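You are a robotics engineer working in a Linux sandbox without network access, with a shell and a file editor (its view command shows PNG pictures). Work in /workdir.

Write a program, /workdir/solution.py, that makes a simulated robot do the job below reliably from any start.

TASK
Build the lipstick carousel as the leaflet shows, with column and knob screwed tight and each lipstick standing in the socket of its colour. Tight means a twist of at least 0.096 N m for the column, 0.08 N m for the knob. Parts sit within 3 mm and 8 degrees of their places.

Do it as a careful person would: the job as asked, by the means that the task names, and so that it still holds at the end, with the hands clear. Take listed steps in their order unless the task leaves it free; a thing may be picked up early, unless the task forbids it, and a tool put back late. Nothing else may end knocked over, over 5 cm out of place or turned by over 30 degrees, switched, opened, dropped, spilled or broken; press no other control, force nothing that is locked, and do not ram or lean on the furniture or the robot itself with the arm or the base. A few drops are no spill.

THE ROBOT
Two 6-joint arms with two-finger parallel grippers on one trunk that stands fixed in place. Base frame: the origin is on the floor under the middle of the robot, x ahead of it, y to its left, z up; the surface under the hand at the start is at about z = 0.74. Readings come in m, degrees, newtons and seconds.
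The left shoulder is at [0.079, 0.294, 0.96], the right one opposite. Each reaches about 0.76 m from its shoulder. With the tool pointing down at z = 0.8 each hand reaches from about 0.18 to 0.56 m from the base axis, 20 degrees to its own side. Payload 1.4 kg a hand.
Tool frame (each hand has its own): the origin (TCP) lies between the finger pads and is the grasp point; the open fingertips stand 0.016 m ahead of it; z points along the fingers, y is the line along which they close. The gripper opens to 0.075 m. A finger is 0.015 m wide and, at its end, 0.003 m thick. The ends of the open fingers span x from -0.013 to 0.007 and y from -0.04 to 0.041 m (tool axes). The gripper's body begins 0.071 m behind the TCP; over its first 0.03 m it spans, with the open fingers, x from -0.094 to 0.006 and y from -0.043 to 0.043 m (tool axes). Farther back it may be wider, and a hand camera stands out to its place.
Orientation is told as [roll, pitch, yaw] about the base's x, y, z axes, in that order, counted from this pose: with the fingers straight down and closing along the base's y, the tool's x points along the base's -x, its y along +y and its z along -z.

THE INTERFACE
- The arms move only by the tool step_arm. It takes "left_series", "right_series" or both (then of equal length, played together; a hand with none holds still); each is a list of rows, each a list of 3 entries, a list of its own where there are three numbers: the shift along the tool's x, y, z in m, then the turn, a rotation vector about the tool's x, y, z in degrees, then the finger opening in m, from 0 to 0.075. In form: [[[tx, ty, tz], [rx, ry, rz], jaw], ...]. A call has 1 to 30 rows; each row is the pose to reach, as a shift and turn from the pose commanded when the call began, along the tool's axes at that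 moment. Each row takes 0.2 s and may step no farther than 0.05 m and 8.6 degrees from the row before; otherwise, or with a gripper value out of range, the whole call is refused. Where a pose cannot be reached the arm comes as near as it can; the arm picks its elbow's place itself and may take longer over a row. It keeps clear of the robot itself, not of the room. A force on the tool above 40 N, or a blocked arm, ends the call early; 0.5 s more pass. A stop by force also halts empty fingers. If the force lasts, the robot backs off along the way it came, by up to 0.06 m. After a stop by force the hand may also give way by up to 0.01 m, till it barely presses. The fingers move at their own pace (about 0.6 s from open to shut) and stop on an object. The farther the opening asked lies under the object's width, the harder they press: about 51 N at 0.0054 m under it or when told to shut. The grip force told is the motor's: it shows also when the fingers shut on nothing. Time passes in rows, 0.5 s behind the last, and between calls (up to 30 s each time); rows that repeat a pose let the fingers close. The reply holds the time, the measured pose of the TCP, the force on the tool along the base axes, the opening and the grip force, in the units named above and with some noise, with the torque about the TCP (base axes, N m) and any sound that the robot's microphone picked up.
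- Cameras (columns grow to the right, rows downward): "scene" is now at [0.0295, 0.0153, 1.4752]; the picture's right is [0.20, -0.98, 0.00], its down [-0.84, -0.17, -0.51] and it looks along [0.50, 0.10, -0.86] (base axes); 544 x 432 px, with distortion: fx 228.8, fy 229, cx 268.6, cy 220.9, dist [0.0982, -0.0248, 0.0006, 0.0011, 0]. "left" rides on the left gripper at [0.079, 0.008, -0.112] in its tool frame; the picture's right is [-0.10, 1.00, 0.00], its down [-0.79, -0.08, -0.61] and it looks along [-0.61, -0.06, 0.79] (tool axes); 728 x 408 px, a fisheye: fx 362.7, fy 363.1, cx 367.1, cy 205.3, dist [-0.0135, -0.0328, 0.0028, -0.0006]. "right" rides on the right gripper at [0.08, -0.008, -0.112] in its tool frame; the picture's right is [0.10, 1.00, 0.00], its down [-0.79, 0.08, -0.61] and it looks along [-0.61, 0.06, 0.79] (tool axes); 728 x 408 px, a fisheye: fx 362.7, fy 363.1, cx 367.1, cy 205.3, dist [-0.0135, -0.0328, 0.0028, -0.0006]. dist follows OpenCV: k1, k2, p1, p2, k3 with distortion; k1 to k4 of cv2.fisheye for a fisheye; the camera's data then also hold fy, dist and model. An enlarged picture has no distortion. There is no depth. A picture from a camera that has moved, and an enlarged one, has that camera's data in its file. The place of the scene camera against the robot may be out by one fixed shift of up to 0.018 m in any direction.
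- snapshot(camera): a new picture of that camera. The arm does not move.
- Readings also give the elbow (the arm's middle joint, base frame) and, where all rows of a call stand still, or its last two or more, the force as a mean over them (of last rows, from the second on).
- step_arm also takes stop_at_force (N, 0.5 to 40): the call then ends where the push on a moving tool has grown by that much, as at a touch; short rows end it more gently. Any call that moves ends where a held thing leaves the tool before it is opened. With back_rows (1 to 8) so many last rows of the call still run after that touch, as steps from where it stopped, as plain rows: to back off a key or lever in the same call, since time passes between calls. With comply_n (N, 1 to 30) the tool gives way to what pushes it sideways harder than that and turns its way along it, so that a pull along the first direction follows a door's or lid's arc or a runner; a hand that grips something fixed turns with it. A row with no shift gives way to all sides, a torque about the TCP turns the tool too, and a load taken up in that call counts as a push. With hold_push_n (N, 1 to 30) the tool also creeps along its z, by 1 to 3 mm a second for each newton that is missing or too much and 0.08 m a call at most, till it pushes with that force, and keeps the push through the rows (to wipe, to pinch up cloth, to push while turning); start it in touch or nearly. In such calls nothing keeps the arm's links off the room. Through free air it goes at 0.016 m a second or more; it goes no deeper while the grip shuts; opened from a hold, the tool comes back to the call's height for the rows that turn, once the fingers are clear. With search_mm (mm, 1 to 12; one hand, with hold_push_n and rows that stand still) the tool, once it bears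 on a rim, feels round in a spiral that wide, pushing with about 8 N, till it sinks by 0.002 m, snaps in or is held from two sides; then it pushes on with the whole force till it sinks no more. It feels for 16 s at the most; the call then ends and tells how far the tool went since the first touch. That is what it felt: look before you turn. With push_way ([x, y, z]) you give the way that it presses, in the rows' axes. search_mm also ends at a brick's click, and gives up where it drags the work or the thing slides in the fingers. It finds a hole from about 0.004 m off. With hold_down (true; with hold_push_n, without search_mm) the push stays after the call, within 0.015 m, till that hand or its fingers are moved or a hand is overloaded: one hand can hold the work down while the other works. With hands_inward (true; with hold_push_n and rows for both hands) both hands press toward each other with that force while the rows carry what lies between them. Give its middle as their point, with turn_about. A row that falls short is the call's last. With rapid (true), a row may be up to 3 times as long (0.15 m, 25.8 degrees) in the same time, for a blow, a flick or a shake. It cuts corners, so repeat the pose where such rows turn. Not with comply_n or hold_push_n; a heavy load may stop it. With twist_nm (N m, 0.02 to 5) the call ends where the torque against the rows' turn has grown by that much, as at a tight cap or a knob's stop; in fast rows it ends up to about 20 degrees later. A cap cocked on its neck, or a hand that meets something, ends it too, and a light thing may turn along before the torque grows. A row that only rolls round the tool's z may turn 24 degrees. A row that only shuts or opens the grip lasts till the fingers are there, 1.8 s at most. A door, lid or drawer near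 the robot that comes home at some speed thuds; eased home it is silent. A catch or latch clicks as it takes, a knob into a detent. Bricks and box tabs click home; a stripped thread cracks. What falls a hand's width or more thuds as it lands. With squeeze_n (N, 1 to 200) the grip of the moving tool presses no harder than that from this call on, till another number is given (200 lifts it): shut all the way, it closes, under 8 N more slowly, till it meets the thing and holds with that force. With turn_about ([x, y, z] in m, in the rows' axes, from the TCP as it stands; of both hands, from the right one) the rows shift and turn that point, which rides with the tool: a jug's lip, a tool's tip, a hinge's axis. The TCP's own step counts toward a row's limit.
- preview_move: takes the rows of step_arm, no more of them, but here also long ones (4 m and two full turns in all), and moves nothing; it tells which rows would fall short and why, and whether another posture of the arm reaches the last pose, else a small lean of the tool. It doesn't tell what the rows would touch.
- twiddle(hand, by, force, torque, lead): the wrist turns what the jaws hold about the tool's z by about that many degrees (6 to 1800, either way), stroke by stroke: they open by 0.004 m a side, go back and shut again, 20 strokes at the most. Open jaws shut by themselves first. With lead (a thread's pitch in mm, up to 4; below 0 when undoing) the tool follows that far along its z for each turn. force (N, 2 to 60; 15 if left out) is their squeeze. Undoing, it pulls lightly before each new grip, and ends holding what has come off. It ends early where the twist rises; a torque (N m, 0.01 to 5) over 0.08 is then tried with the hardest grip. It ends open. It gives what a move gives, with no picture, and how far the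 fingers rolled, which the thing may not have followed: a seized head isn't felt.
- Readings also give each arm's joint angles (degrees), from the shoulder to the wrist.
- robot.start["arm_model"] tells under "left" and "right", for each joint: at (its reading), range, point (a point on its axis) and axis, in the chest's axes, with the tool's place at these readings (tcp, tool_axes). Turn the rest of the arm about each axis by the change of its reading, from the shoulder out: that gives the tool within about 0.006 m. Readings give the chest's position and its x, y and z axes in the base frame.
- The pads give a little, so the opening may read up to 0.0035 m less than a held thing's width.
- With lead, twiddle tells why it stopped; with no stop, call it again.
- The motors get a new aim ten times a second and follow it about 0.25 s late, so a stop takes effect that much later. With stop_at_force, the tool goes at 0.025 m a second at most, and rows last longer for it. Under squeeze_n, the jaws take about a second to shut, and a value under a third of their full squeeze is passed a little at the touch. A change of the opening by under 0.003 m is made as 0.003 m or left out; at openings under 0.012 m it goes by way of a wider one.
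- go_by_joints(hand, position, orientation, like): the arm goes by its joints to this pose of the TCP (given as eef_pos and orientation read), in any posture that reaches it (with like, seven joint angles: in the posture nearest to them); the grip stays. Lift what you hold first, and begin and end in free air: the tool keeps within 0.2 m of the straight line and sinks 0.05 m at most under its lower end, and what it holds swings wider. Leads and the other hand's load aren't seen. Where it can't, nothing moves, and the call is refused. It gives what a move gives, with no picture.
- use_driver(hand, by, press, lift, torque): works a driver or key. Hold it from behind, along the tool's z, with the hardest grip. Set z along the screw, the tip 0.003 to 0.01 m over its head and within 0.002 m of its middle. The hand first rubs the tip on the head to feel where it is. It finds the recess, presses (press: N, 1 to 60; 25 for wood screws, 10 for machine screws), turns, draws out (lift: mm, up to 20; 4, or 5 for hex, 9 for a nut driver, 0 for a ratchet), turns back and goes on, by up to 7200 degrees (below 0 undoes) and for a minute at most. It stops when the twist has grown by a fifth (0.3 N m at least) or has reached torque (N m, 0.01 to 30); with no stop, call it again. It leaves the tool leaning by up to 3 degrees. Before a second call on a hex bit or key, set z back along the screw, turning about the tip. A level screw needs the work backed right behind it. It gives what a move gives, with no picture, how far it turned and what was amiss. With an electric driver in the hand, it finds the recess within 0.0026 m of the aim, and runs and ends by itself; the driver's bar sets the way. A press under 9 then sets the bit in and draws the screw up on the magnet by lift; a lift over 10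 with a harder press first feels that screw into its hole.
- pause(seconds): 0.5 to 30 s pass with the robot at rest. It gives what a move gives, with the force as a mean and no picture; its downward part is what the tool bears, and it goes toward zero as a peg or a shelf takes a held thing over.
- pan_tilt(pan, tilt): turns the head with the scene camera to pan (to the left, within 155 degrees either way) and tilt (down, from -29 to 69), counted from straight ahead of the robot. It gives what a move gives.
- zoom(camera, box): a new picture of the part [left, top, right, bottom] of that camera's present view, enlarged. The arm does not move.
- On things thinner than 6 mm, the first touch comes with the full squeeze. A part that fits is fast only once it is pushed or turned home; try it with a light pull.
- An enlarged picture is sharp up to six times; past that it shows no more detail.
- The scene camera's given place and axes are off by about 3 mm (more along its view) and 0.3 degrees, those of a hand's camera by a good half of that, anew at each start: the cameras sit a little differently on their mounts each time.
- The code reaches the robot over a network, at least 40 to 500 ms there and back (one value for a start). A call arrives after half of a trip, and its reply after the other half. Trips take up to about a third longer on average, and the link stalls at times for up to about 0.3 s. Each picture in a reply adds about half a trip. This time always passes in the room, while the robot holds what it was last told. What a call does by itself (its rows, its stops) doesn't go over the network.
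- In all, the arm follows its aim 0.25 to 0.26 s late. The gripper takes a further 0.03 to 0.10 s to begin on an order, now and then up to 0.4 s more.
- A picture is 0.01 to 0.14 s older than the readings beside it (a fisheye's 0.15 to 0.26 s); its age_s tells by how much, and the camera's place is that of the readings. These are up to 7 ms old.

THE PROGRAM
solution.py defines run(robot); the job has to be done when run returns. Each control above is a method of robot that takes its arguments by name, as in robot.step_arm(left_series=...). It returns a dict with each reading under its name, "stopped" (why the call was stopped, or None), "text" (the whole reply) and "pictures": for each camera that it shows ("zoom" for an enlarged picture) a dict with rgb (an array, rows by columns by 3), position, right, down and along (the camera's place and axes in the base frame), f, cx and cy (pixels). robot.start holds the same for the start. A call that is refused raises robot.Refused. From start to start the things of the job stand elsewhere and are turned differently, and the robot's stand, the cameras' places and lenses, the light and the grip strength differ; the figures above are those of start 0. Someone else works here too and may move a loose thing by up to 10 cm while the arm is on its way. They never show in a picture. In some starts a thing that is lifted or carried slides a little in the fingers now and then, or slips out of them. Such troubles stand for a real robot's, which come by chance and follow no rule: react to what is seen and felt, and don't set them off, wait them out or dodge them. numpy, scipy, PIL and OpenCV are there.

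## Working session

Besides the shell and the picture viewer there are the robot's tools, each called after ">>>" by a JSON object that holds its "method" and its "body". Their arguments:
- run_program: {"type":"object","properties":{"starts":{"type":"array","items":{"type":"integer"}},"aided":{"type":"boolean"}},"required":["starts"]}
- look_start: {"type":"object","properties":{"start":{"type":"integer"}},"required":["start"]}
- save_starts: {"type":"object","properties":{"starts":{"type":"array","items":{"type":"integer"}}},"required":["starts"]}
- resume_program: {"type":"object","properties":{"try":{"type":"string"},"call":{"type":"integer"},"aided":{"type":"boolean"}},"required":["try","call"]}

Start 0 reads:
clock: 0.0
left_eef_pos: [0.3376, 0.2069, 0.9718]
left_orientation: [-0.2, -0.4, -0.2]
left_force: [-0.3, -0.2, -0.6]
left_torque: [0.02, -0.04, 0.0]
left_gripper_width: 0.075
left_finger_force: 0.1
left_joint angles: [16.1, 13.3, 0.0, 91.5, 74.8, 89.9, 16.0]
left_elbow: [0.1379, 0.278, 1.2171]
right_eef_pos: [0.3121, -0.1221, 0.9717]
right_orientation: [0.0, -0.4, -0.2]
right_force: [0.1, -0.3, -0.2]
right_torque: [0.0, 0.03, 0.02]
right_gripper_width: 0.075
right_finger_force: 0.1
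right_joint angles: [31.1, 15.8, 0.0, 88.4, 75.5, 90.2, 31.3]
right_elbow: [0.1391, -0.253, 1.2139]
chest position: [0.0001, 0.0001, 0.9599]
chest axes: [[1.0, 0.0, 0.0], [0.0, 1.0, 0.0], [0.0, 0.0, 1.0]]
head pan, tilt: [11.4, 59.1]
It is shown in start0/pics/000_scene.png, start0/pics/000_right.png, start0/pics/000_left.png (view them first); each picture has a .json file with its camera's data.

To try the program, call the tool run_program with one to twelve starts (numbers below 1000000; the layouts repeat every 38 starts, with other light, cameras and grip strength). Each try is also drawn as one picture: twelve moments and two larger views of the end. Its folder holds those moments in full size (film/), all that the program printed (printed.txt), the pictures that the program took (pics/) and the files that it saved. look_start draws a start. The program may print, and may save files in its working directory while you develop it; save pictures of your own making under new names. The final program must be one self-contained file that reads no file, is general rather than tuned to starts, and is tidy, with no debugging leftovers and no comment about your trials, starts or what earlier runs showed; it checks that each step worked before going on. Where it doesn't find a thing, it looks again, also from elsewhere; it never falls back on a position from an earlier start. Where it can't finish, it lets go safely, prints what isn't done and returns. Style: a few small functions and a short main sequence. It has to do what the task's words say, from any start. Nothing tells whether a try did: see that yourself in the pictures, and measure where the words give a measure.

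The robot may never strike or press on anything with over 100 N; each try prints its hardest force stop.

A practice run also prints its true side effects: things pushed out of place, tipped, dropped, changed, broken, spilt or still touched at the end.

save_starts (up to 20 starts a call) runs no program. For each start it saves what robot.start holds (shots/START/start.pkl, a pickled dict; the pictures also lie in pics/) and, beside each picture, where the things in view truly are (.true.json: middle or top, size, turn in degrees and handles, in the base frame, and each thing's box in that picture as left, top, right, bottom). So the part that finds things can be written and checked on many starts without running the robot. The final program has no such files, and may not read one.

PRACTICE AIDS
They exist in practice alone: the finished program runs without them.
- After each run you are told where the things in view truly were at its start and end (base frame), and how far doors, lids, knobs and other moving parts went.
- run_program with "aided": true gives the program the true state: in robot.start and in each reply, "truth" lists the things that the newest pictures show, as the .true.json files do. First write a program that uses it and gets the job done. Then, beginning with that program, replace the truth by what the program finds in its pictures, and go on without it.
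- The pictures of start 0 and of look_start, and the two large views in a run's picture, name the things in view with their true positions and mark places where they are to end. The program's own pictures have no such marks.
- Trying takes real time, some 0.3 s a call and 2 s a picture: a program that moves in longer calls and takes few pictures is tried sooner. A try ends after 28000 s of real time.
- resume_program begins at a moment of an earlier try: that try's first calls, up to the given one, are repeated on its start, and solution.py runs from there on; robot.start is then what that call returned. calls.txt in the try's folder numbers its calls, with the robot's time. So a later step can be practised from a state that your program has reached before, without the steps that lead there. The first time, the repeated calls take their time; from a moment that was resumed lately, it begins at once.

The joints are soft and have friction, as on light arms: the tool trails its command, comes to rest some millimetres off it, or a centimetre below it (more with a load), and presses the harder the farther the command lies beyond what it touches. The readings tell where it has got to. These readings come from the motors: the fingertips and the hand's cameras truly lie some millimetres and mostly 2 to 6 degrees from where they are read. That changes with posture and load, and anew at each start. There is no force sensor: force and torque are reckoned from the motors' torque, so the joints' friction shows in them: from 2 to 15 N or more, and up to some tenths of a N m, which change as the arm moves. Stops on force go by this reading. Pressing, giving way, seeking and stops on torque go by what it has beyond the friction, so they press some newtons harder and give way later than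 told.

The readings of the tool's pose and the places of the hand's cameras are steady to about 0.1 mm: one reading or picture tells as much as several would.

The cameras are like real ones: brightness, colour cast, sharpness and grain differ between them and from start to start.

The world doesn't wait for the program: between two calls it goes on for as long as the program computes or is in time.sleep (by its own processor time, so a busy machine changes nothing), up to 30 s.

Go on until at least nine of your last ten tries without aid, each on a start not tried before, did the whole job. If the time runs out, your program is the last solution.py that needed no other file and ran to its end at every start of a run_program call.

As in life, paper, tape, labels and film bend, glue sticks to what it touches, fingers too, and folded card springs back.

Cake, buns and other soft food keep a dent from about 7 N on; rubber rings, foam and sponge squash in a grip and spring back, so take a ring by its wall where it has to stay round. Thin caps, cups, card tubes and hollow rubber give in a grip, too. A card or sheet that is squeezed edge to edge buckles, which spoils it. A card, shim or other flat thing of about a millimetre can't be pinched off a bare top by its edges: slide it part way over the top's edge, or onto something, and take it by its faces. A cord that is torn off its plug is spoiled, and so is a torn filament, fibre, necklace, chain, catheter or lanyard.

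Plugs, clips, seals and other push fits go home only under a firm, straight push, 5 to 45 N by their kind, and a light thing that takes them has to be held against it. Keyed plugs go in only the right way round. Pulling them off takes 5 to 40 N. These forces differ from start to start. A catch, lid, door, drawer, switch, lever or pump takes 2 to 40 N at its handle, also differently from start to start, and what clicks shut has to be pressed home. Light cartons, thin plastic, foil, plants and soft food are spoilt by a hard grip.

```bash
cd /workdir; ls -laR . | head -50; for f in start0/pics/*.json; do echo $f; cat $f; echo; done; nproc; free -g; python3 -c "import cv2, scipy, numpy; print(cv2.__version__, scipy.__version__, numpy.__version__)"; python3 --version
```

```text
.:
total 16
drwxr-xr-x  4 agent agent 4096 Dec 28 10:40 .
drwxr-xr-x 22 root  root  4096 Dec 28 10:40 ..
drwxr-xr-x  2 agent agent 4096 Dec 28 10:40 pics
drwxr-xr-x  3 agent agent 4096 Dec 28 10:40 start0

./pics:
total 8
drwxr-xr-x 2 agent agent 4096 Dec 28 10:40 .
drwxr-xr-x 4 agent agent 4096 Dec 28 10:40 ..

./start0:
total 12
drwxr-xr-x 3 agent agent 4096 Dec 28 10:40 .
drwxr-xr-x 4 agent agent 4096 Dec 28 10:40 ..
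drwxr-xr-x 2 agent agent 4096 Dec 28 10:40 pics

./start0/pics:
total 1168
drwxr-xr-x 2 agent agent   4096 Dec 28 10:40 .
drwxr-xr-x 3 agent agent   4096 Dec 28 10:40 ..
-rw-r--r-- 1 agent agent    277 Jan  1  1970 000_left.json
-rw-r--r-- 1 agent agent 394095 Jan  1  1970 000_left.png
-rw-r--r-- 1 agent agent    275 Jan  1  1970 000_right.json
-rw-r--r-- 1 agent agent 412247 Jan  1  1970 000_right.png
-rw-r--r-- 1 agent agent    274 Jan  1  1970 000_scene.json
-rw-r--r-- 1 agent agent 362991 Jan  1  1970 000_scene.png
start0/pics/000_left.json
{"position": [0.2585, 0.2155, 1.0838], "right": [0.1003, 0.9949, -0.0039], "down": [0.7838, -0.0765, 0.6164], "along": [0.6129, -0.065, -0.7875], "f": 362.7, "cx": 367.1, "cy": 205.3, "fy": 363.1, "dist": [-0.0135, -0.0328, 0.0028, -0.0006], "model": "fisheye", "age_s": 0.208}
start0/pics/000_right.json
{"position": [0.2325, -0.1295, 1.0832], "right": [-0.0937, 0.9956, -0.0019], "down": [0.7845, 0.075, 0.6156], "along": [0.613, 0.0562, -0.788], "f": 362.7, "cx": 367.1, "cy": 205.3, "fy": 363.1, "dist": [-0.0135, -0.0328, 0.0028, -0.0006], "model": "fisheye", "age_s": 0.203}
start0/pics/000_scene.json
{"position": [0.0295, 0.0153, 1.4752], "right": [0.1982, -0.9802, 0.0], "down": [-0.8408, -0.17, -0.5139], "along": [0.5037, 0.1018, -0.8579], "f": 228.8, "cx": 268.6, "cy": 220.9, "fy": 229.0, "dist": [0.0982, -0.0248, 0.0006, 0.0011, 0], "model": "radial", "age_s": 0.023}
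2
               total        used        free      shared  buff/cache   available
Mem:               3           0           3           0           0           3
Swap:              0           0           0
4.12.0 1.16.1 2.3.5
Python 3.13.15
```

View /workdir/start0/pics/000_scene.png

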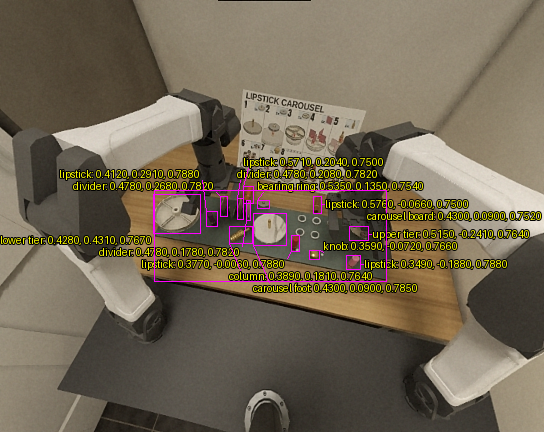

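View /workdir/start0/pics/000_right.png

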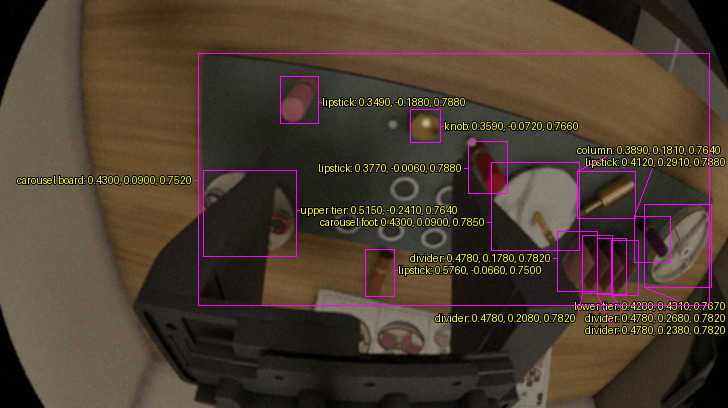

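View /workdir/start0/pics/000_left.png

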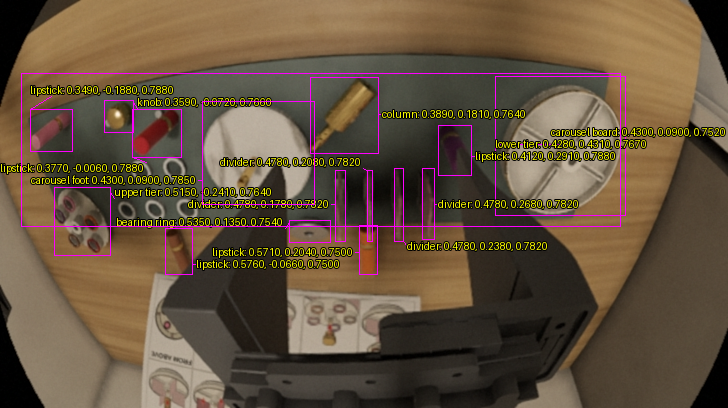

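>>> {"method": "save_starts", "body": {"starts": [0,1,2,3,4,5,6,7,8,9,10,11,12,13,14,15,16,17,18,19]}}

```text
shots/0: start.pkl, pics/000_scene.true.json, pics/000_right.true.json, pics/000_left.true.json
shots/1: start.pkl, pics/000_scene.true.json, pics/000_right.true.json, pics/000_left.true.json
shots/2: start.pkl, pics/000_scene.true.json, pics/000_right.true.json, pics/000_left.true.json
shots/3: start.pkl, pics/000_scene.true.json, pics/000_right.true.json, pics/000_left.true.json
shots/4: start.pkl, pics/000_scene.true.json, pics/000_right.true.json, pics/000_left.true.json
shots/5: start.pkl, pics/000_scene.true.json, pics/000_right.true.json, pics/000_left.true.json
shots/6: start.pkl, pics/000_scene.true.json, pics/000_right.true.json, pics/000_left.true.json
shots/7: start.pkl, pics/000_scene.true.json, pics/000_right.true.json, pics/000_left.true.json
shots/8: start.pkl, pics/000_scene.true.json, pics/000_right.true.json, pics/000_left.true.json
shots/9: start.pkl, pics/000_scene.true.json, pics/000_right.true.json, pics/000_left.true.json
shots/10: start.pkl, pics/000_scene.true.json, pics/000_right.true.json, pics/000_left.true.json
shots/11: start.pkl, pics/000_scene.true.json, pics/000_right.true.json, pics/000_left.true.json
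shots/12: start.pkl, pics/000_scene.true.json, pics/000_right.true.json, pics/000_left.true.json
shots/13: start.pkl, pics/000_scene.true.json, pics/000_right.true.json, pics/000_left.true.json
shots/14: start.pkl, pics/000_scene.true.json, pics/000_right.true.json, pics/000_left.true.json
shots/15: start.pkl, pics/000_scene.true.json, pics/000_right.true.json, pics/000_left.true.json
shots/16: start.pkl, pics/000_scene.true.json, pics/000_right.true.json, pics/000_left.true.json
shots/17: start.pkl, pics/000_scene.true.json, pics/000_right.true.json, pics/000_left.true.json
shots/18: start.pkl, pics/000_scene.true.json, pics/000_right.true.json, pics/000_left.true.json
shots/19: start.pkl, pics/000_scene.true.json, pics/000_right.true.json, pics/000_left.true.json
```

```bash
cd /workdir; cat > solution.py <<'EOF'
import numpy as np, pickle
from PIL import Image
def run(robot):
    print({k:v for k,v in robot.start.items() if k not in ('pictures',)})
    for b in ([235,85,375,185],[240,88,310,138],[300,95,370,145],[236,130,306,180],[300,135,370,185],[145,180,265,270],[235,190,325,260],[300,190,400,280]):
        r=robot.zoom(camera='scene', box=b)
        print(r['text'])
        print({k:(v if k!='rgb' else v.shape) for k,v in r['pictures']['zoom'].items()})
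EOF
```

```text
(no output)
```

>>> {"method": "run_program", "body": {"starts": [0], "aided": true}}

```text
start 0: the program ran to its end; ended at 2 s after 8 calls; force stops 0; side effects: none; picture: runs/002_start0/film.png
truly, at the start (base frame, m): bearing ring middle [0.535, 0.135, 0.754], turned -80.0 degrees; lower tier middle [0.428, 0.431, 0.767], turned -25.0 degrees; divider middle [0.478, 0.268, 0.782], turned 0.0 degrees; divider middle [0.478, 0.238, 0.782], turned 0.0 degrees; divider middle [0.478, 0.208, 0.782], turned 0.0 degrees; divider middle [0.478, 0.178, 0.782], turned 0.0 degrees; upper tier middle [0.515, -0.241, 0.764], turned 117.0 degrees; lipstick middle [0.377, -0.006, 0.788], turned -14.0 degrees; lipstick middle [0.571, 0.204, 0.75], turned -91.0 degrees; lipstick middle [0.349, -0.188, 0.788], turned 6.0 degrees; lipstick middle [0.412, 0.291, 0.788], turned -166.0 degrees; lipstick middle [0.576, -0.066, 0.75], turned -92.0 degrees; column middle [0.389, 0.181, 0.764], turned 48.0 degrees; knob middle [0.359, -0.072, 0.766], turned 25.0 degrees; carousel foot middle [0.43, 0.09, 0.785], turned -90.0 degrees; carousel board middle [0.43, 0.09, 0.752], turned -90.0 degrees
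truly, at the end (base frame, m): bearing ring middle [0.535, 0.135, 0.754], turned -80.0 degrees; lower tier middle [0.428, 0.431, 0.767], turned -25.0 degrees; divider middle [0.478, 0.268, 0.782], turned 0.0 degrees; divider middle [0.478, 0.238, 0.782], turned 0.0 degrees; divider middle [0.478, 0.208, 0.782], turned 0.0 degrees; divider middle [0.478, 0.178, 0.782], turned 0.0 degrees; upper tier middle [0.515, -0.241, 0.764], turned 117.0 degrees; lipstick middle [0.377, -0.006, 0.788], turned -14.0 degrees; lipstick middle [0.571, 0.204, 0.75], turned -91.0 degrees; lipstick middle [0.349, -0.188, 0.788], turned 6.0 degrees; lipstick middle [0.412, 0.291, 0.788], turned -166.0 degrees; lipstick middle [0.576, -0.066, 0.75], turned -92.0 degrees; column middle [0.389, 0.181, 0.764], turned 48.0 degrees; knob middle [0.359, -0.072, 0.766], turned 25.0 degrees; carousel foot middle [0.43, 0.09, 0.785], turned -90.0 degrees; carousel board middle [0.43, 0.09, 0.752], turned -90.0 degrees
, 0.0043, -0.0065], [0.0043, 1.0, -0.0002], [0.0065, -0.0002, -1.0]]}}}
3.95 times; it has an f, cx and cy of its own
{'position': array([0.0295, 0.0153, 1.4752]), 'right': array([ 0.1982, -0.9802,  0.    ]), 'down': array([-0.8408, -0.17  , -0.5139]), 'along': array([ 0.5037,  0.1018, -0.8579]), 'f': 904.9, 'cx': 132.3, 'cy': 547.7, 'age_s': 0.029, 'rgb': (435, 544, 3)}
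7.88 times; it has an f, cx and cy of its own
{'position': array([0.0295, 0.0153, 1.4752]), 'right': array([ 0.1982, -0.9802,  0.    ]), 'down': array([-0.8408, -0.17  , -0.5139]), 'along': array([ 0.5037,  0.1018, -0.8579]), 'f': 1803.8, 'cx': 222.9, 'cy': 1048.5, 'age_s': 0.042, 'rgb': (435, 544, 3)}
7.98 times; it has an f, cx and cy of its own
{'position': array([0.0295, 0.0153, 1.4752]), 'right': array([ 0.1982, -0.9802,  0.    ]), 'down': array([-0.8408, -0.17  , -0.5139]), 'along': array([ 0.5037,  0.1018, -0.8579]), 'f': 1826.0, 'cx': -243.5, 'cy': 1001.3, 'age_s': 0.038, 'rgb': (435, 544, 3)}
7.81 times; it has an f, cx and cy of its own
{'position': array([0.0295, 0.0153, 1.4752]), 'right': array([ 0.1982, -0.9802,  0.    ]), 'down': array([-0.8408, -0.17  , -0.5139]), 'along': array([ 0.5037,  0.1018, -0.8579]), 'f': 1786.1, 'cx': 253.4, 'cy': 725.8, 'age_s': 0.021, 'rgb': (435, 544, 3)}
7.94 times; it has an f, cx and cy of its own
{'position': array([0.0295, 0.0153, 1.4752]), 'right': array([ 0.1982, -0.9802,  0.    ]), 'down': array([-0.8408, -0.17  , -0.5139]), 'along': array([ 0.5037,  0.1018, -0.8579]), 'f': 1817.8, 'cx': -245.5, 'cy': 693.3, 'age_s': 0.027, 'rgb': (435, 544, 3)}
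4.64 times; it has an f, cx and cy of its own
{'position': array([0.0295, 0.0153, 1.4752]), 'right': array([ 0.1982, -0.9802,  0.    ]), 'down': array([-0.8408, -0.17  , -0.5139]), 'along': array([ 0.5037,  0.1018, -0.8579]), 'f': 1062.1, 'cx': 560.5, 'cy': 198.9, 'age_s': 0.023, 'rgb': (435, 544, 3)}
6.07 times; it has an f, cx and cy of its own
{'position': array([0.0295, 0.0153, 1.4752]), 'right': array([ 0.1982, -0.9802,  0.    ]), 'down': array([-0.8408, -0.17  , -0.5139]), 'along': array([ 0.5037,  0.1018, -0.8579]), 'f': 1389.4, 'cx': 203.6, 'cy': 192.7, 'age_s': 0.053, 'rgb': (435, 544, 3)}
4.87 times; it has an f, cx and cy of its own
{'position': array([0.0295, 0.0153, 1.4752]), 'right': array([ 0.1982, -0.9802,  0.    ]), 'down': array([-0.8408, -0.17  , -0.5139]), 'along': array([ 0.5037,  0.1018, -0.8579]), 'f': 1114.3, 'cx': -114.5, 'cy': 149.9, 'age_s': 0.026, 'rgb': (435, 544, 3)}
```

```bash
cd /workdir; ls -R runs | head -60; head -c 9000 runs/002_start0/printed.txt; cat runs/002_start0/calls.txt
```

```text
runs:
002_start0

runs/002_start0:
calls.txt
film
film.png
pics
printed.txt
solution.py

runs/002_start0/film:
00_0s.png
01_0s.png
02_0s.png
03_0s.png
04_0s.png
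05_0s.png
06_2s.png
07_2s.png
08_2s.png
09_2s.png
10_2s.png
11_2s.png

runs/002_start0/pics:
000_left.json
000_left.png
000_right.json
000_right.png
000_scene.json
000_scene.png
001_zoom.json
001_zoom.png
002_zoom.json
002_zoom.png
003_zoom.json
003_zoom.png
004_zoom.json
004_zoom.png
005_zoom.json
005_zoom.png
006_zoom.json
006_zoom.png
007_zoom.json
007_zoom.png
008_zoom.json
008_zoom.png
{'stopped': None, 'text': 'clock: 0.0\nleft_eef_pos: [0.3376, 0.2069, 0.9718]\nleft_orientation: [-0.2, -0.4, -0.2]\nleft_force: [-0.3, -0.2, -0.6]\nleft_torque: [0.02, -0.04, 0.0]\nleft_gripper_width: 0.075\nleft_finger_force: 0.1\nleft_joint angles: [16.1, 13.3, 0.0, 91.5, 74.8, 89.9, 16.0]\nleft_elbow: [0.1379, 0.278, 1.2171]\nright_eef_pos: [0.3121, -0.1221, 0.9717]\nright_orientation: [0.0, -0.4, -0.2]\nright_force: [0.1, -0.3, -0.2]\nright_torque: [0.0, 0.03, 0.02]\nright_gripper_width: 0.075\nright_finger_force: 0.1\nright_joint angles: [31.1, 15.8, 0.0, 88.4, 75.5, 90.2, 31.3]\nright_elbow: [0.1391, -0.253, 1.2139]\nchest position: [0.0001, 0.0001, 0.9599]\nchest axes: [[1.0, 0.0, 0.0], [0.0, 1.0, 0.0], [0.0, 0.0, 1.0]]\nhead pan, tilt: [11.4, 59.1]', 'clock': 0.0, 'left_eef_pos': [0.3376, 0.2069, 0.9718], 'left_orientation': [-0.2, -0.4, -0.2], 'left_force': [-0.3, -0.2, -0.6], 'left_torque': [0.02, -0.04, 0.0], 'left_gripper_width': 0.075, 'left_finger_force': 0.1, 'left_joint angles': [16.1, 13.3, 0.0, 91.5, 74.8, 89.9, 16.0], 'left_elbow': [0.1379, 0.278, 1.2171], 'right_eef_pos': [0.3121, -0.1221, 0.9717], 'right_orientation': [0.0, -0.4, -0.2], 'right_force': [0.1, -0.3, -0.2], 'right_torque': [0.0, 0.03, 0.02], 'right_gripper_width': 0.075, 'right_finger_force': 0.1, 'right_joint angles': [31.1, 15.8, 0.0, 88.4, 75.5, 90.2, 31.3], 'right_elbow': [0.1391, -0.253, 1.2139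], 'chest position': [0.0001, 0.0001, 0.9599], 'chest axes': [[1.0, 0.0, 0.0], [0.0, 1.0, 0.0], [0.0, 0.0, 1.0]], 'head pan, tilt': [11.4, 59.1], 'truth': [{'name': 'bearing ring', 'centre': [0.535, 0.135, 0.754], 'size': [0.048, 0.048, 0.008], 'yaw': -80.0, 'tilt': 26, 'foot_top_z': [0.738, 0.77]}, {'name': 'lower tier', 'centre': [0.428, 0.431, 0.767], 'size': [0.156, 0.156, 0.03], 'yaw': -25.0, 'tilt': 0, 'foot_top_z': [0.752, 0.782]}, {'name': 'divider', 'centre': [0.478, 0.268, 0.782], 'size': [0.05, 0.003, 0.06], 'yaw': 0.0, 'tilt': 0, 'foot_top_z': [0.752, 0.812]}, {'name': 'divider', 'centre': [0.478, 0.238, 0.782], 'size': [0.05, 0.003, 0.06], 'yaw': 0.0, 'tilt': 0, 'foot_top_z': [0.752, 0.812]}, {'name': 'divider', 'centre': [0.478, 0.208, 0.782], 'size': [0.05, 0.003, 0.06], 'yaw': 0.0, 'tilt': 0, 'foot_top_z': [0.752, 0.812]}, {'name': 'divider', 'centre': [0.478, 0.178, 0.782], 'size': [0.05, 0.003, 0.06], 'yaw': 0.0, 'tilt': 0, 'foot_top_z': [0.752, 0.812]}, {'name': 'upper tier', 'centre': [0.515, -0.241, 0.764], 'size': [0.116, 0.116, 0.024], 'yaw': 117.0, 'tilt': 0, 'foot_top_z': [0.752, 0.776]}, {'name': 'lipstick', 'centre': [0.377, -0.006, 0.788], 'size': [0.02, 0.02, 0.072], 'yaw': -14.0, 'tilt': 0, 'foot_top_z': [0.752, 0.824]}, {'name': 'lipstick', 'centre': [0.571, 0.204, 0.75], 'size': [0.02, 0.02, 0.072], 'yaw': -91.0, 'tilt': 90, 'foot_top_z': [0.738, 0.762]}, {'name': 'lipstick', 'centre': [0.349, -0.188, 0.788], 'size': [0.02, 0.02, 0.072], 'yaw': 6.0, 'tilt': 0, 'foot_top_z': [0.752, 0.824]}, {'name': 'lipstick', 'centre': [0.412, 0.291, 0.788], 'size': [0.02, 0.02, 0.072], 'yaw': -166.0, 'tilt': 0, 'foot_top_z': [0.752, 0.824]}, {'name': 'lipstick', 'centre': [0.576, -0.066, 0.75], 'size': [0.02, 0.02, 0.072], 'yaw': -92.0, 'tilt': 90, 'foot_top_z':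 [0.736, 0.764]}, {'name': 'column', 'centre': [0.389, 0.181, 0.764], 'size': [0.025, 0.025, 0.086], 'yaw': 48.0, 'tilt': 90, 'foot_top_z': [0.749, 0.78]}, {'name': 'knob', 'centre': [0.359, -0.072, 0.766], 'size': [0.028, 0.028, 0.028], 'yaw': 25.0, 'tilt': 0, 'foot_top_z': [0.752, 0.78]}, {'name': 'carousel foot', 'centre': [0.43, 0.09, 0.785], 'size': [0.12, 0.12, 0.066], 'yaw': -90.0, 'tilt': 0, 'foot_top_z': [0.752, 0.818]}, {'name': 'carousel board', 'centre': [0.43, 0.09, 0.752], 'size': [0.78, 0.2, 0.024], 'yaw': -90.0, 'tilt': 0, 'foot_top_z': [0.74, 0.764]}], 'arm_model': {'left': {'at': [16.13, 13.3, 0.0, 91.48, 74.78, 89.93, 15.96], 'range': [[-148.0, 173.0], [-88.0, 118.0], [0.0, 0.0], [2.0, 175.0], [-88.0, 88.0], [2.0, 178.0], [-118.0, 118.0]], 'point': [[0.06, 0.3, -0.0409], [0.0792, 0.2944, 0.0], [0.0792, 0.2944, 0.0], [0.1376, 0.2775, 0.2569], [0.3798, 0.2075, 0.2524], [0.4183, 0.1964, 0.1787], [0.3806, 0.2072, 0.1431]], 'axis': [[0.0, 0.0, -1.0], [0.2779, 0.9606, 0.0], [0.0, 0.0, 0.0], [0.2779, 0.9606, 0.0], [0.2779, 0.9606, 0.0], [0.9606, -0.2779, 0.0077], [-0.007, 0.0033, 1.0]], 'slides': [False, False, False, False, False, False, False], 'tcp': [0.3375, 0.2069, 0.0118], 'tool_axes': [[-1.0, 0.003, -0.007], [0.003, 1.0, -0.0033], [0.007, -0.0033, -1.0]]}, 'right': {'at': [31.07, 15.8, 0.0, 88.35, 75.54, 90.2, 31.32], 'range': [[-148.0, 173.0], [-88.0, 118.0], [0.0, 0.0], [2.0, 175.0], [-88.0, 88.0], [2.0, 178.0], [-118.0, 118.0]], 'point': [[0.06, -0.3, -0.0409], [0.0771, -0.2897, 0.0], [0.0771, -0.2897, 0.0], [0.1387, -0.2526, 0.254], [0.3547, -0.1224, 0.2523], [0.3889, -0.1018, 0.1785], [0.3553, -0.1222, 0.143]], 'axis': [[0.0, 0.0, 1.0], [-0.5161, 0.8566, 0.0], [0.0, 0.0, 0.0], [-0.5161, 0.8566, 0.0], [-0.5161, 0.8566, 0.0], [-0.8565, -0.5161, -0.0054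], [0.0065, -0.0002, -1.0]], 'slides': [False, False, False, False, False, False, False], 'tcp': [0.3122, -0.1221, 0.0117], 'tool_axes': [[-1.0, 0.0043, -0.0065], [0.0043, 1.0, -0.0002], [0.0065, -0.0002, -1.0]]}}}
3.95 times; it has an f, cx and cy of its own
{'position': array([0.0295, 0.0153, 1.4752]), 'right': array([ 0.1982, -0.9802,  0.    ]), 'down': array([-0.8408, -0.17  , -0.5139]), 'along': array([ 0.5037,  0.1018, -0.8579]), 'f': 904.9, 'cx': 132.3, 'cy': 547.7, 'age_s': 0.029, 'rgb': (435, 544, 3)}
7.88 times; it has an f, cx and cy of its own
{'position': array([0.0295, 0.0153, 1.4752]), 'right': array([ 0.1982, -0.9802,  0.    ]), 'down': array([-0.8408, -0.17  , -0.5139]), 'along': array([ 0.5037,  0.1018, -0.8579]), 'f': 1803.8, 'cx': 222.9, 'cy': 1048.5, 'age_s': 0.042, 'rgb': (435, 544, 3)}
7.98 times; it has an f, cx and cy of its own
{'position': array([0.0295, 0.0153, 1.4752]), 'right': array([ 0.1982, -0.9802,  0.    ]), 'down': array([-0.8408, -0.17  , -0.5139]), 'along': array([ 0.5037,  0.1018, -0.8579]), 'f': 1826.0, 'cx': -243.5, 'cy': 1001.3, 'age_s': 0.038, 'rgb': (435, 544, 3)}
7.81 times; it has an f, cx and cy of its own
{'position': array([0.0295, 0.0153, 1.4752]), 'right': array([ 0.1982, -0.9802,  0.    ]), 'down': array([-0.8408, -0.17  , -0.5139]), 'along': array([ 0.5037,  0.1018, -0.8579]), 'f': 1786.1, 'cx': 253.4, 'cy': 725.8, 'age_s': 0.021, 'rgb': (435, 544, 3)}
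7.94 times; it has an f, cx and cy of its own
{'position': array([0.0295, 0.0153, 1.4752]), 'right': array([ 0.1982, -0.9802,  0.    ]), 'down': array([-0.8408, -0.17  , -0.5139]), 'along': array([ 0.5037,  0.1018, -0.8579]), 'f': 1817.8, 'cx': -245.5, 'cy': 693.3, 'age_s': 0.027, 'rgb': (435, 544, 3)}
4.64 times; it has an f, cx and cy of its own
{'position': array([0.0295, 0.0153, 1.4752]), 'right': array([ 0.1982, -0.9802,  0.    ]), 'down': array([-0.8408, -0.17  , -0.5139]), 'along': array([ 0.5037,  0.1018, -0.8579]), 'f': 1062.1, 'cx': 560.5, 'cy': 198.9, 'age_s': 0.023, 'rgb': (435, 544, 3)}
6.07 times; it has an f, cx and cy of its own
{'position': array([0.0295, 0.0153, 1.4752]), 'right': array([ 0.1982, -0.9802,  0.    ]), 'down': array([-0.8408, -0.17  , -0.5139]), 'along': array([ 0.5037,  0.1018, -0.8579]), 'f': 1389.4, 'cx': 203.6, 'cy': 192.7, 'age_s': 0.053, 'rgb': (435, 544, 3)}
4.87 times; it has an f, cx and cy of its own
{'position': array([0.0295, 0.0153, 1.4752]), 'right': array([ 0.1982, -0.9802,  0.    ]), 'down': array([-0.8408, -0.17  , -0.5139]), 'along': array([ 0.5037,  0.1018, -0.8579]), 'f': 1114.3, 'cx': -114.5, 'cy': 149.9, 'age_s': 0.026, 'rgb': (435, 544, 3)}
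1 0.1 s zoom
2 0.4 s zoom
3 0.7 s zoom
4 0.9 s zoom
5 1.1 s zoom
6 1.4 s zoom
7 1.6 s zoom
8 1.8 s zoom
```

View /workdir/runs/002_start0/film.png

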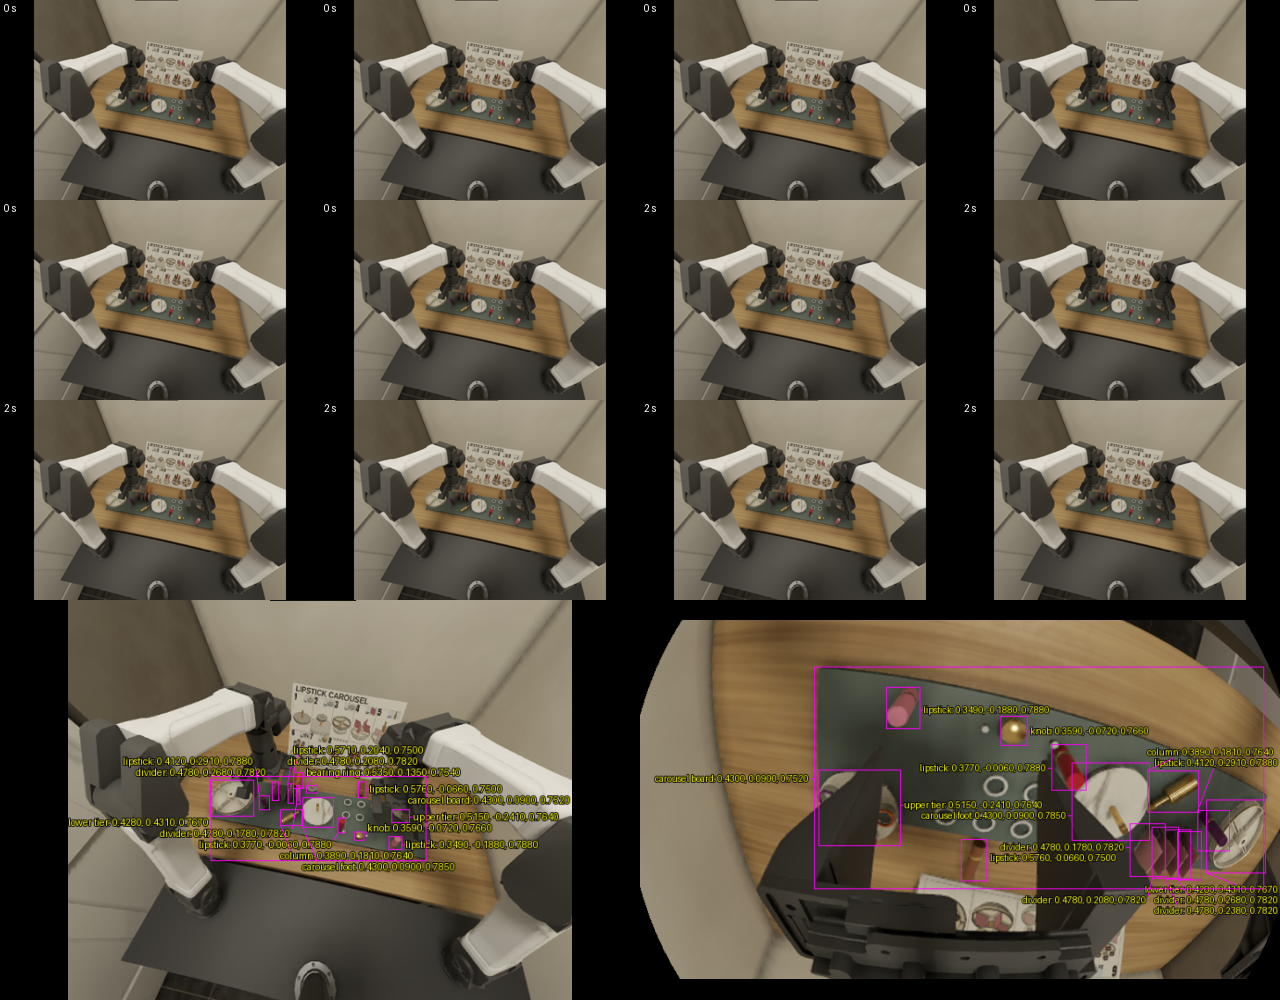

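```bash
cd /workdir; mkdir -p tools view; cat > tools/mont.py <<'EOF'
import sys
from PIL import Image, ImageDraw
def mont(files, out, cols=2, scale=1.0, label=True):
    ims=[Image.open(f).convert('RGB') for f in files]
    ims=[i.resize((int(i.width*scale),int(i.height*scale)),Image.LANCZOS) for i in ims]
    w=max(i.width for i in ims); h=max(i.height for i in ims)
    rows=(len(ims)+cols-1)//cols
    M=Image.new('RGB',(w*cols,h*rows))
    for k,i in enumerate(ims):
        if label: ImageDraw.Draw(i).text((3,3),'/'.join(files[k].split('/')[-3::2]),fill=(0,255,0))
        M.paste(i,((k%cols)*w,(k//cols)*h))
    M.save(out)
if __name__=='__main__':
    mont(sys.argv[4:],sys.argv[1],int(sys.argv[2]),float(sys.argv[3]))
EOF
python3 tools/mont.py view/a.png 2 1.4 runs/002_start0/pics/00[2-5]_zoom.png; python3 tools/mont.py view/b.png 2 1.4 runs/002_start0/pics/00[1678]_zoom.png
```

```text
(no output)
```

View /workdir/view/a.png

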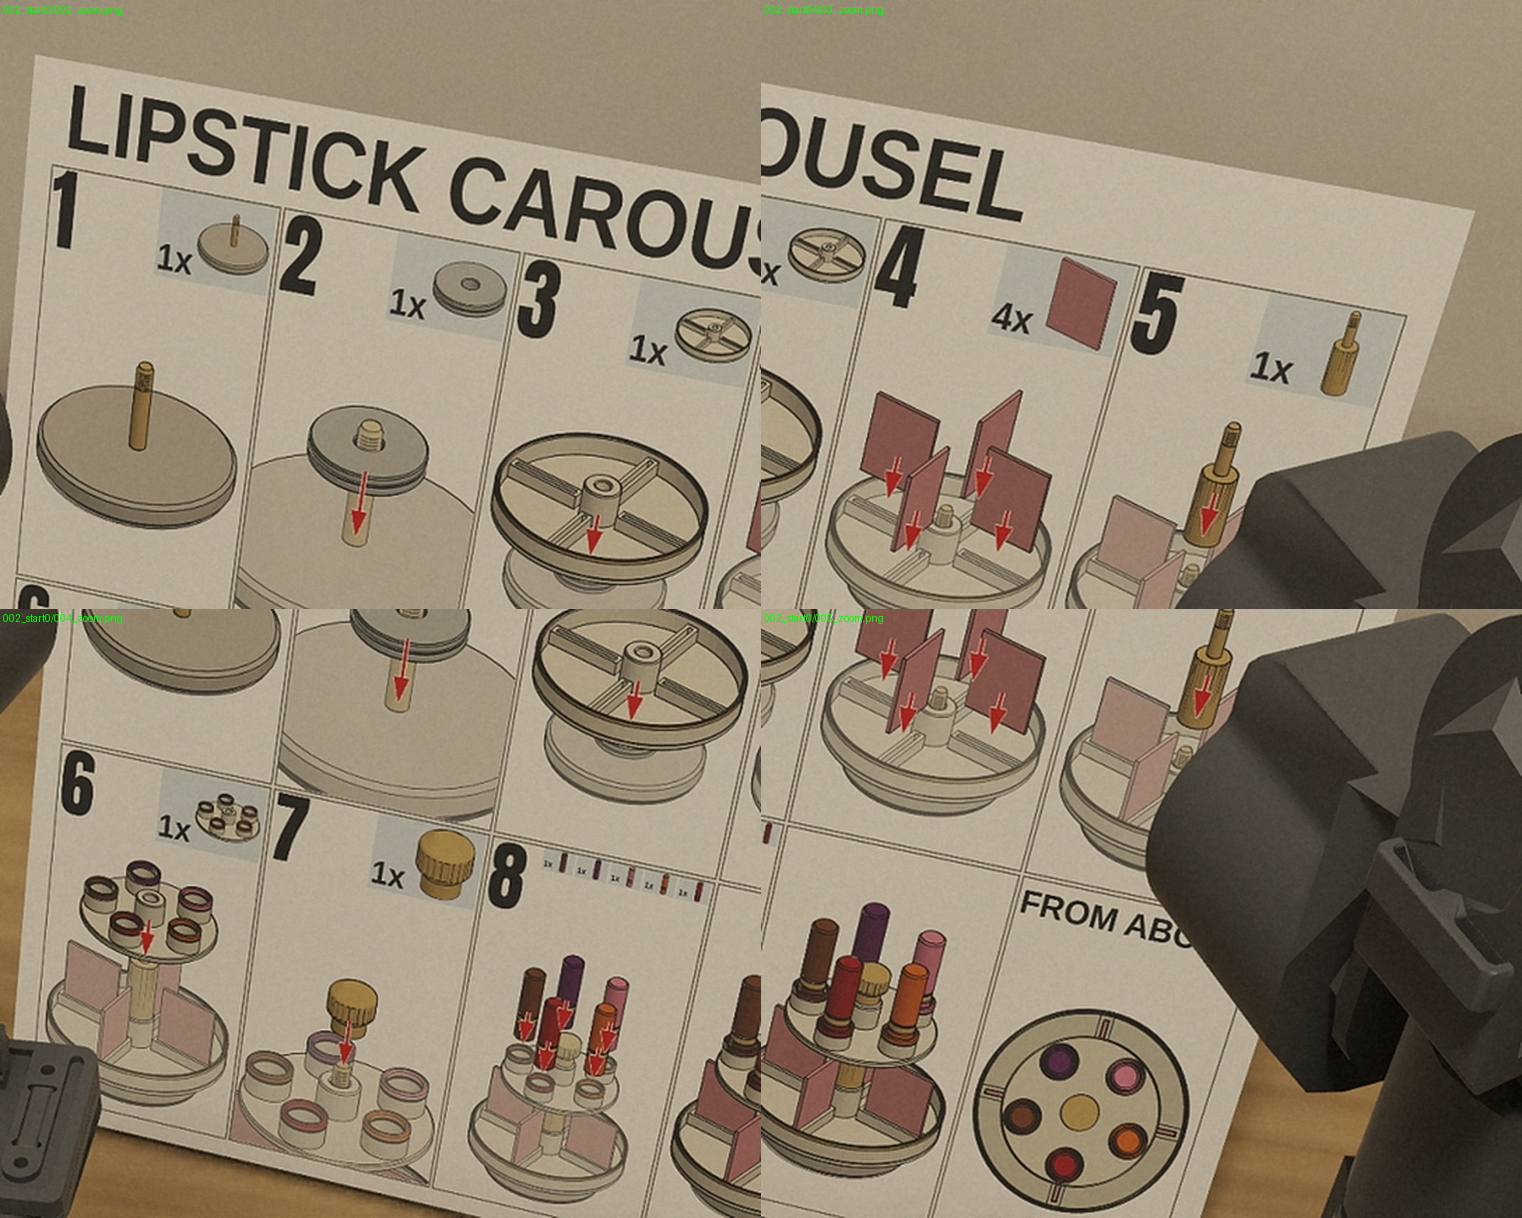

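View /workdir/view/b.png

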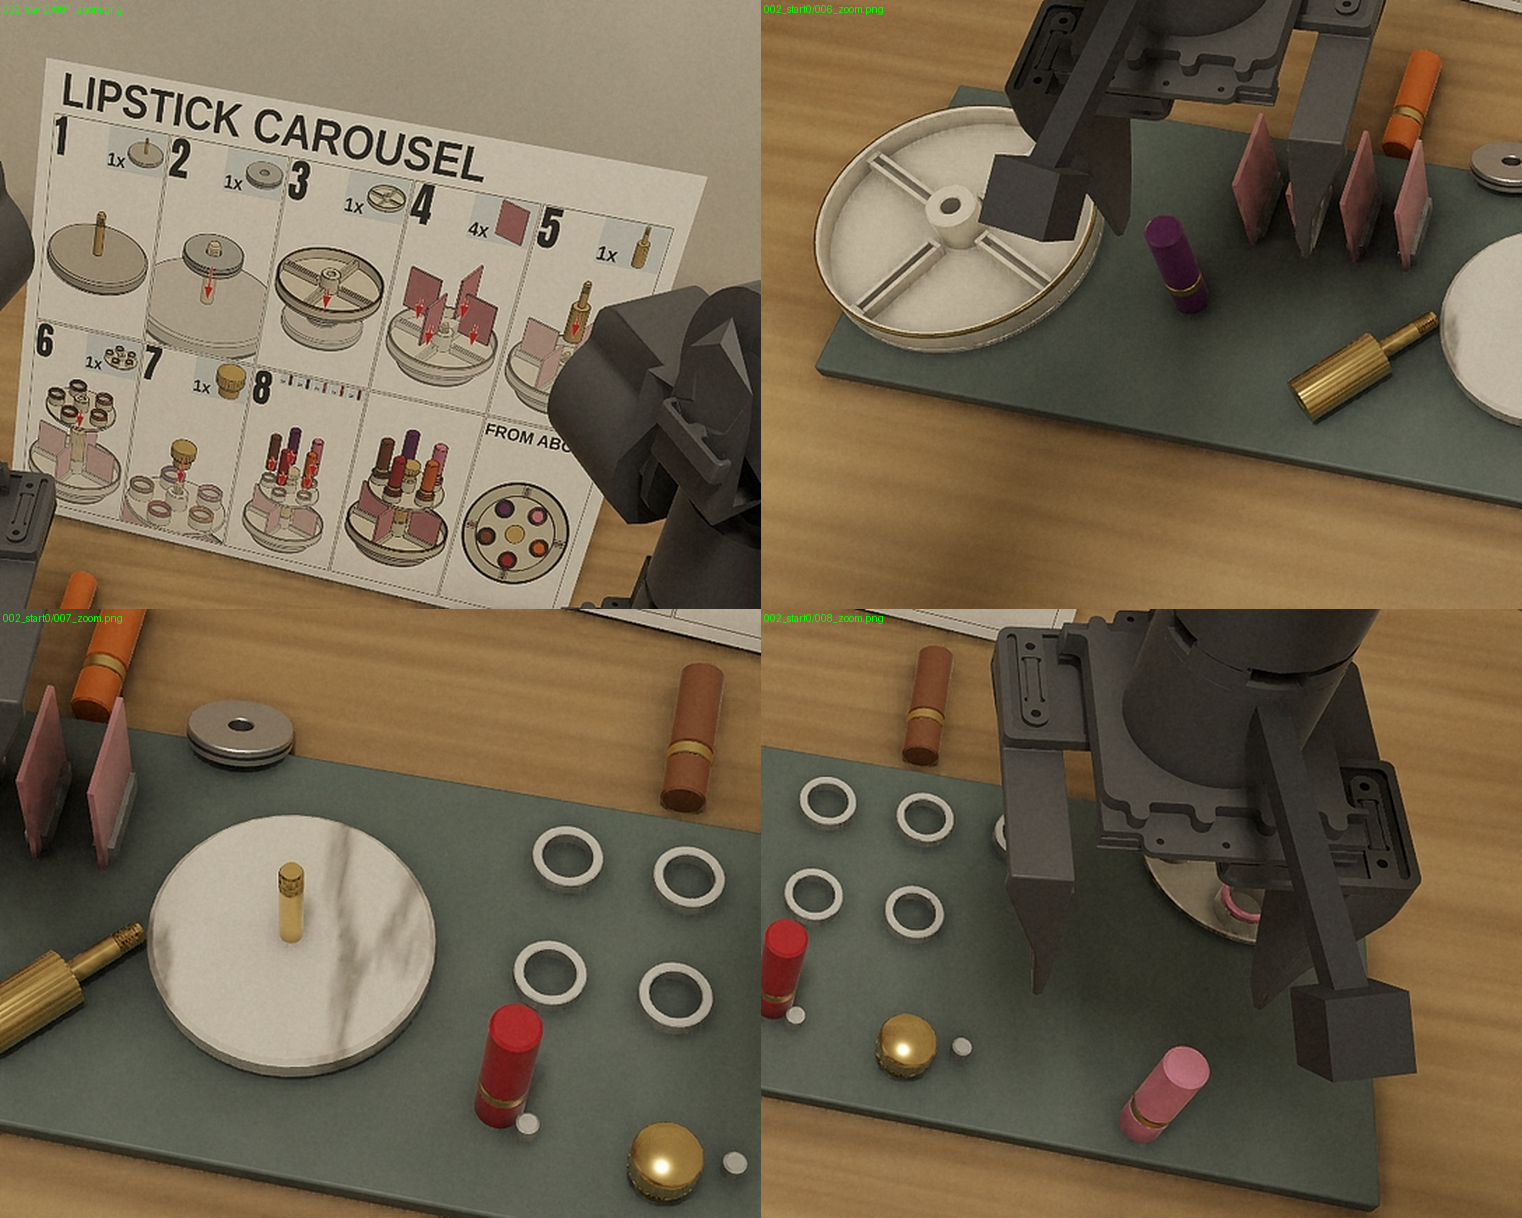

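>>> {"method": "save_starts", "body": {"starts": [38,39,40,41,42,43]}}

```text
shots/38: start.pkl, pics/000_scene.true.json, pics/000_right.true.json, pics/000_left.true.json
shots/39: start.pkl, pics/000_scene.true.json, pics/000_right.true.json, pics/000_left.true.json
shots/40: start.pkl, pics/000_scene.true.json, pics/000_right.true.json, pics/000_left.true.json
shots/41: start.pkl, pics/000_scene.true.json, pics/000_right.true.json, pics/000_left.true.json
shots/42: start.pkl, pics/000_scene.true.json, pics/000_right.true.json, pics/000_left.true.json
shots/43: start.pkl, pics/000_scene.true.json, pics/000_right.true.json, pics/000_left.true.json
```

```bash
cd /workdir; cat shots/1/pics/000_scene.true.json | head -c 1500; echo; python3 - <<'EOF'
import pickle, json, glob, numpy as np
s=pickle.load(open('shots/1/start.pkl','rb'))
print(s.keys()); print({k:(v.keys()) for k,v in s['pictures'].items()})
for i in list(range(20))+[38,39]:
    T={}
    for c in ('scene','left','right'):
        t=json.load(open(f'shots/{i}/pics/000_{c}.true.json'))
        for o in (t if isinstance(t,list) else t['things']):
            T[(o['name'],tuple(o.get('centre',o.get('top'))))]=o
    s=pickle.load(open(f'shots/{i}/start.pkl','rb'))
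    print('---',i,s['left_eef_pos'],s['right_eef_pos'],s['head pan, tilt'], s['pictures']['scene']['position'])
    line=''
    for k,o in T.items():
        line+=f"{o['name'].split()[0][:5] if not o['name'].startswith('car') else o['name'][9:]}({k[1][0]:.3f},{k[1][1]:.3f},{k[1][2]:.3f} y{o['yaw']:.0f} t{o['tilt']}) "
    print(line)
EOF
```

```text
{"time_s": 0.0, "things": [{"name": "bearing ring", "centre": [0.375, 0.17, 0.754], "size": [0.048, 0.048, 0.008], "yaw": 102.0, "tilt": 27, "foot_top_z": [0.738, 0.771], "box": [202, 282, 223, 303]}, {"name": "lower tier", "centre": [0.538, 0.354, 0.767], "size": [0.156, 0.156, 0.03], "yaw": 13.0, "tilt": 0, "foot_top_z": [0.752, 0.782], "box": [56, 262, 135, 307]}, {"name": "divider", "centre": [0.528, 0.218, 0.782], "size": [0.05, 0.003, 0.06], "yaw": 0.0, "tilt": 0, "foot_top_z": [0.752, 0.812], "box": [141, 242, 160, 270]}, {"name": "divider", "centre": [0.528, 0.188, 0.782], "size": [0.05, 0.003, 0.06], "yaw": 0.0, "tilt": 0, "foot_top_z": [0.752, 0.812], "box": [152, 234, 171, 262]}, {"name": "divider", "centre": [0.528, 0.158, 0.782], "size": [0.05, 0.003, 0.06], "yaw": 0.0, "tilt": 0, "foot_top_z": [0.752, 0.812], "box": [163, 226, 182, 254]}, {"name": "divider", "centre": [0.528, 0.128, 0.782], "size": [0.05, 0.003, 0.06], "yaw": 0.0, "tilt": 0, "foot_top_z": [0.752, 0.812], "box": [174, 219, 191, 246]}, {"name": "upper tier", "centre": [0.541, -0.288, 0.764], "size": [0.116, 0.116, 0.024], "yaw": 119.0, "tilt": 0, "foot_top_z": [0.752, 0.776], "box": [281, 127, 324, 164]}, {"name": "lipstick", "centre": [0.333, -0.041, 0.75], "size": [0.02, 0.02, 0.072], "yaw": 88.0, "tilt": 90, "foot_top_z": [0.738, 0.762], "box": [281, 236, 307, 261]}, {"name": "lipstick", "centre": [0.618, 0.175, 0.75], "size": [0.02, 0.02, 0.072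], "yaw": 90.0, "tilt": 90, "foot_top_z": [0.736, 
dict_keys(['stopped', 'text', 'clock', 'left_eef_pos', 'left_orientation', 'left_force', 'left_torque', 'left_gripper_width', 'left_finger_force', 'left_joint angles', 'left_elbow', 'right_eef_pos', 'right_orientation', 'right_force', 'right_torque', 'right_gripper_width', 'right_finger_force', 'right_joint angles', 'right_elbow', 'chest position', 'chest axes', 'pictures', 'arm_model'])
{'scene': dict_keys(['position', 'right', 'down', 'along', 'f', 'cx', 'cy', 'fy', 'dist', 'model', 'age_s', 'rgb']), 'right': dict_keys(['position', 'right', 'down', 'along', 'f', 'cx', 'cy', 'fy', 'dist', 'model', 'age_s', 'rgb']), 'left': dict_keys(['position', 'right', 'down', 'along', 'f', 'cx', 'cy', 'fy', 'dist', 'model', 'age_s', 'rgb'])}
--- 0 [0.3376, 0.2069, 0.9718] [0.3121, -0.1221, 0.9717] [11.4, 59.1] [0.0295 0.0153 1.4752]
beari(0.535,0.135,0.754 y-80 t26) lower(0.428,0.431,0.767 y-25 t0) divid(0.478,0.268,0.782 y0 t0) divid(0.478,0.238,0.782 y0 t0) divid(0.478,0.208,0.782 y0 t0) divid(0.478,0.178,0.782 y0 t0) upper(0.515,-0.241,0.764 y117 t0) lipst(0.377,-0.006,0.788 y-14 t0) lipst(0.571,0.204,0.750 y-91 t90) lipst(0.349,-0.188,0.788 y6 t0) lipst(0.412,0.291,0.788 y-166 t0) lipst(0.576,-0.066,0.750 y-92 t90) colum(0.389,0.181,0.764 y48 t90) knob(0.359,-0.072,0.766 y25 t0) foot(0.430,0.090,0.785 y-90 t0) board(0.430,0.090,0.752 y-90 t0) Traceback (most recent call last):
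  File "<stdin>", line 11, in <module>
KeyError: 'head pan, tilt'
```

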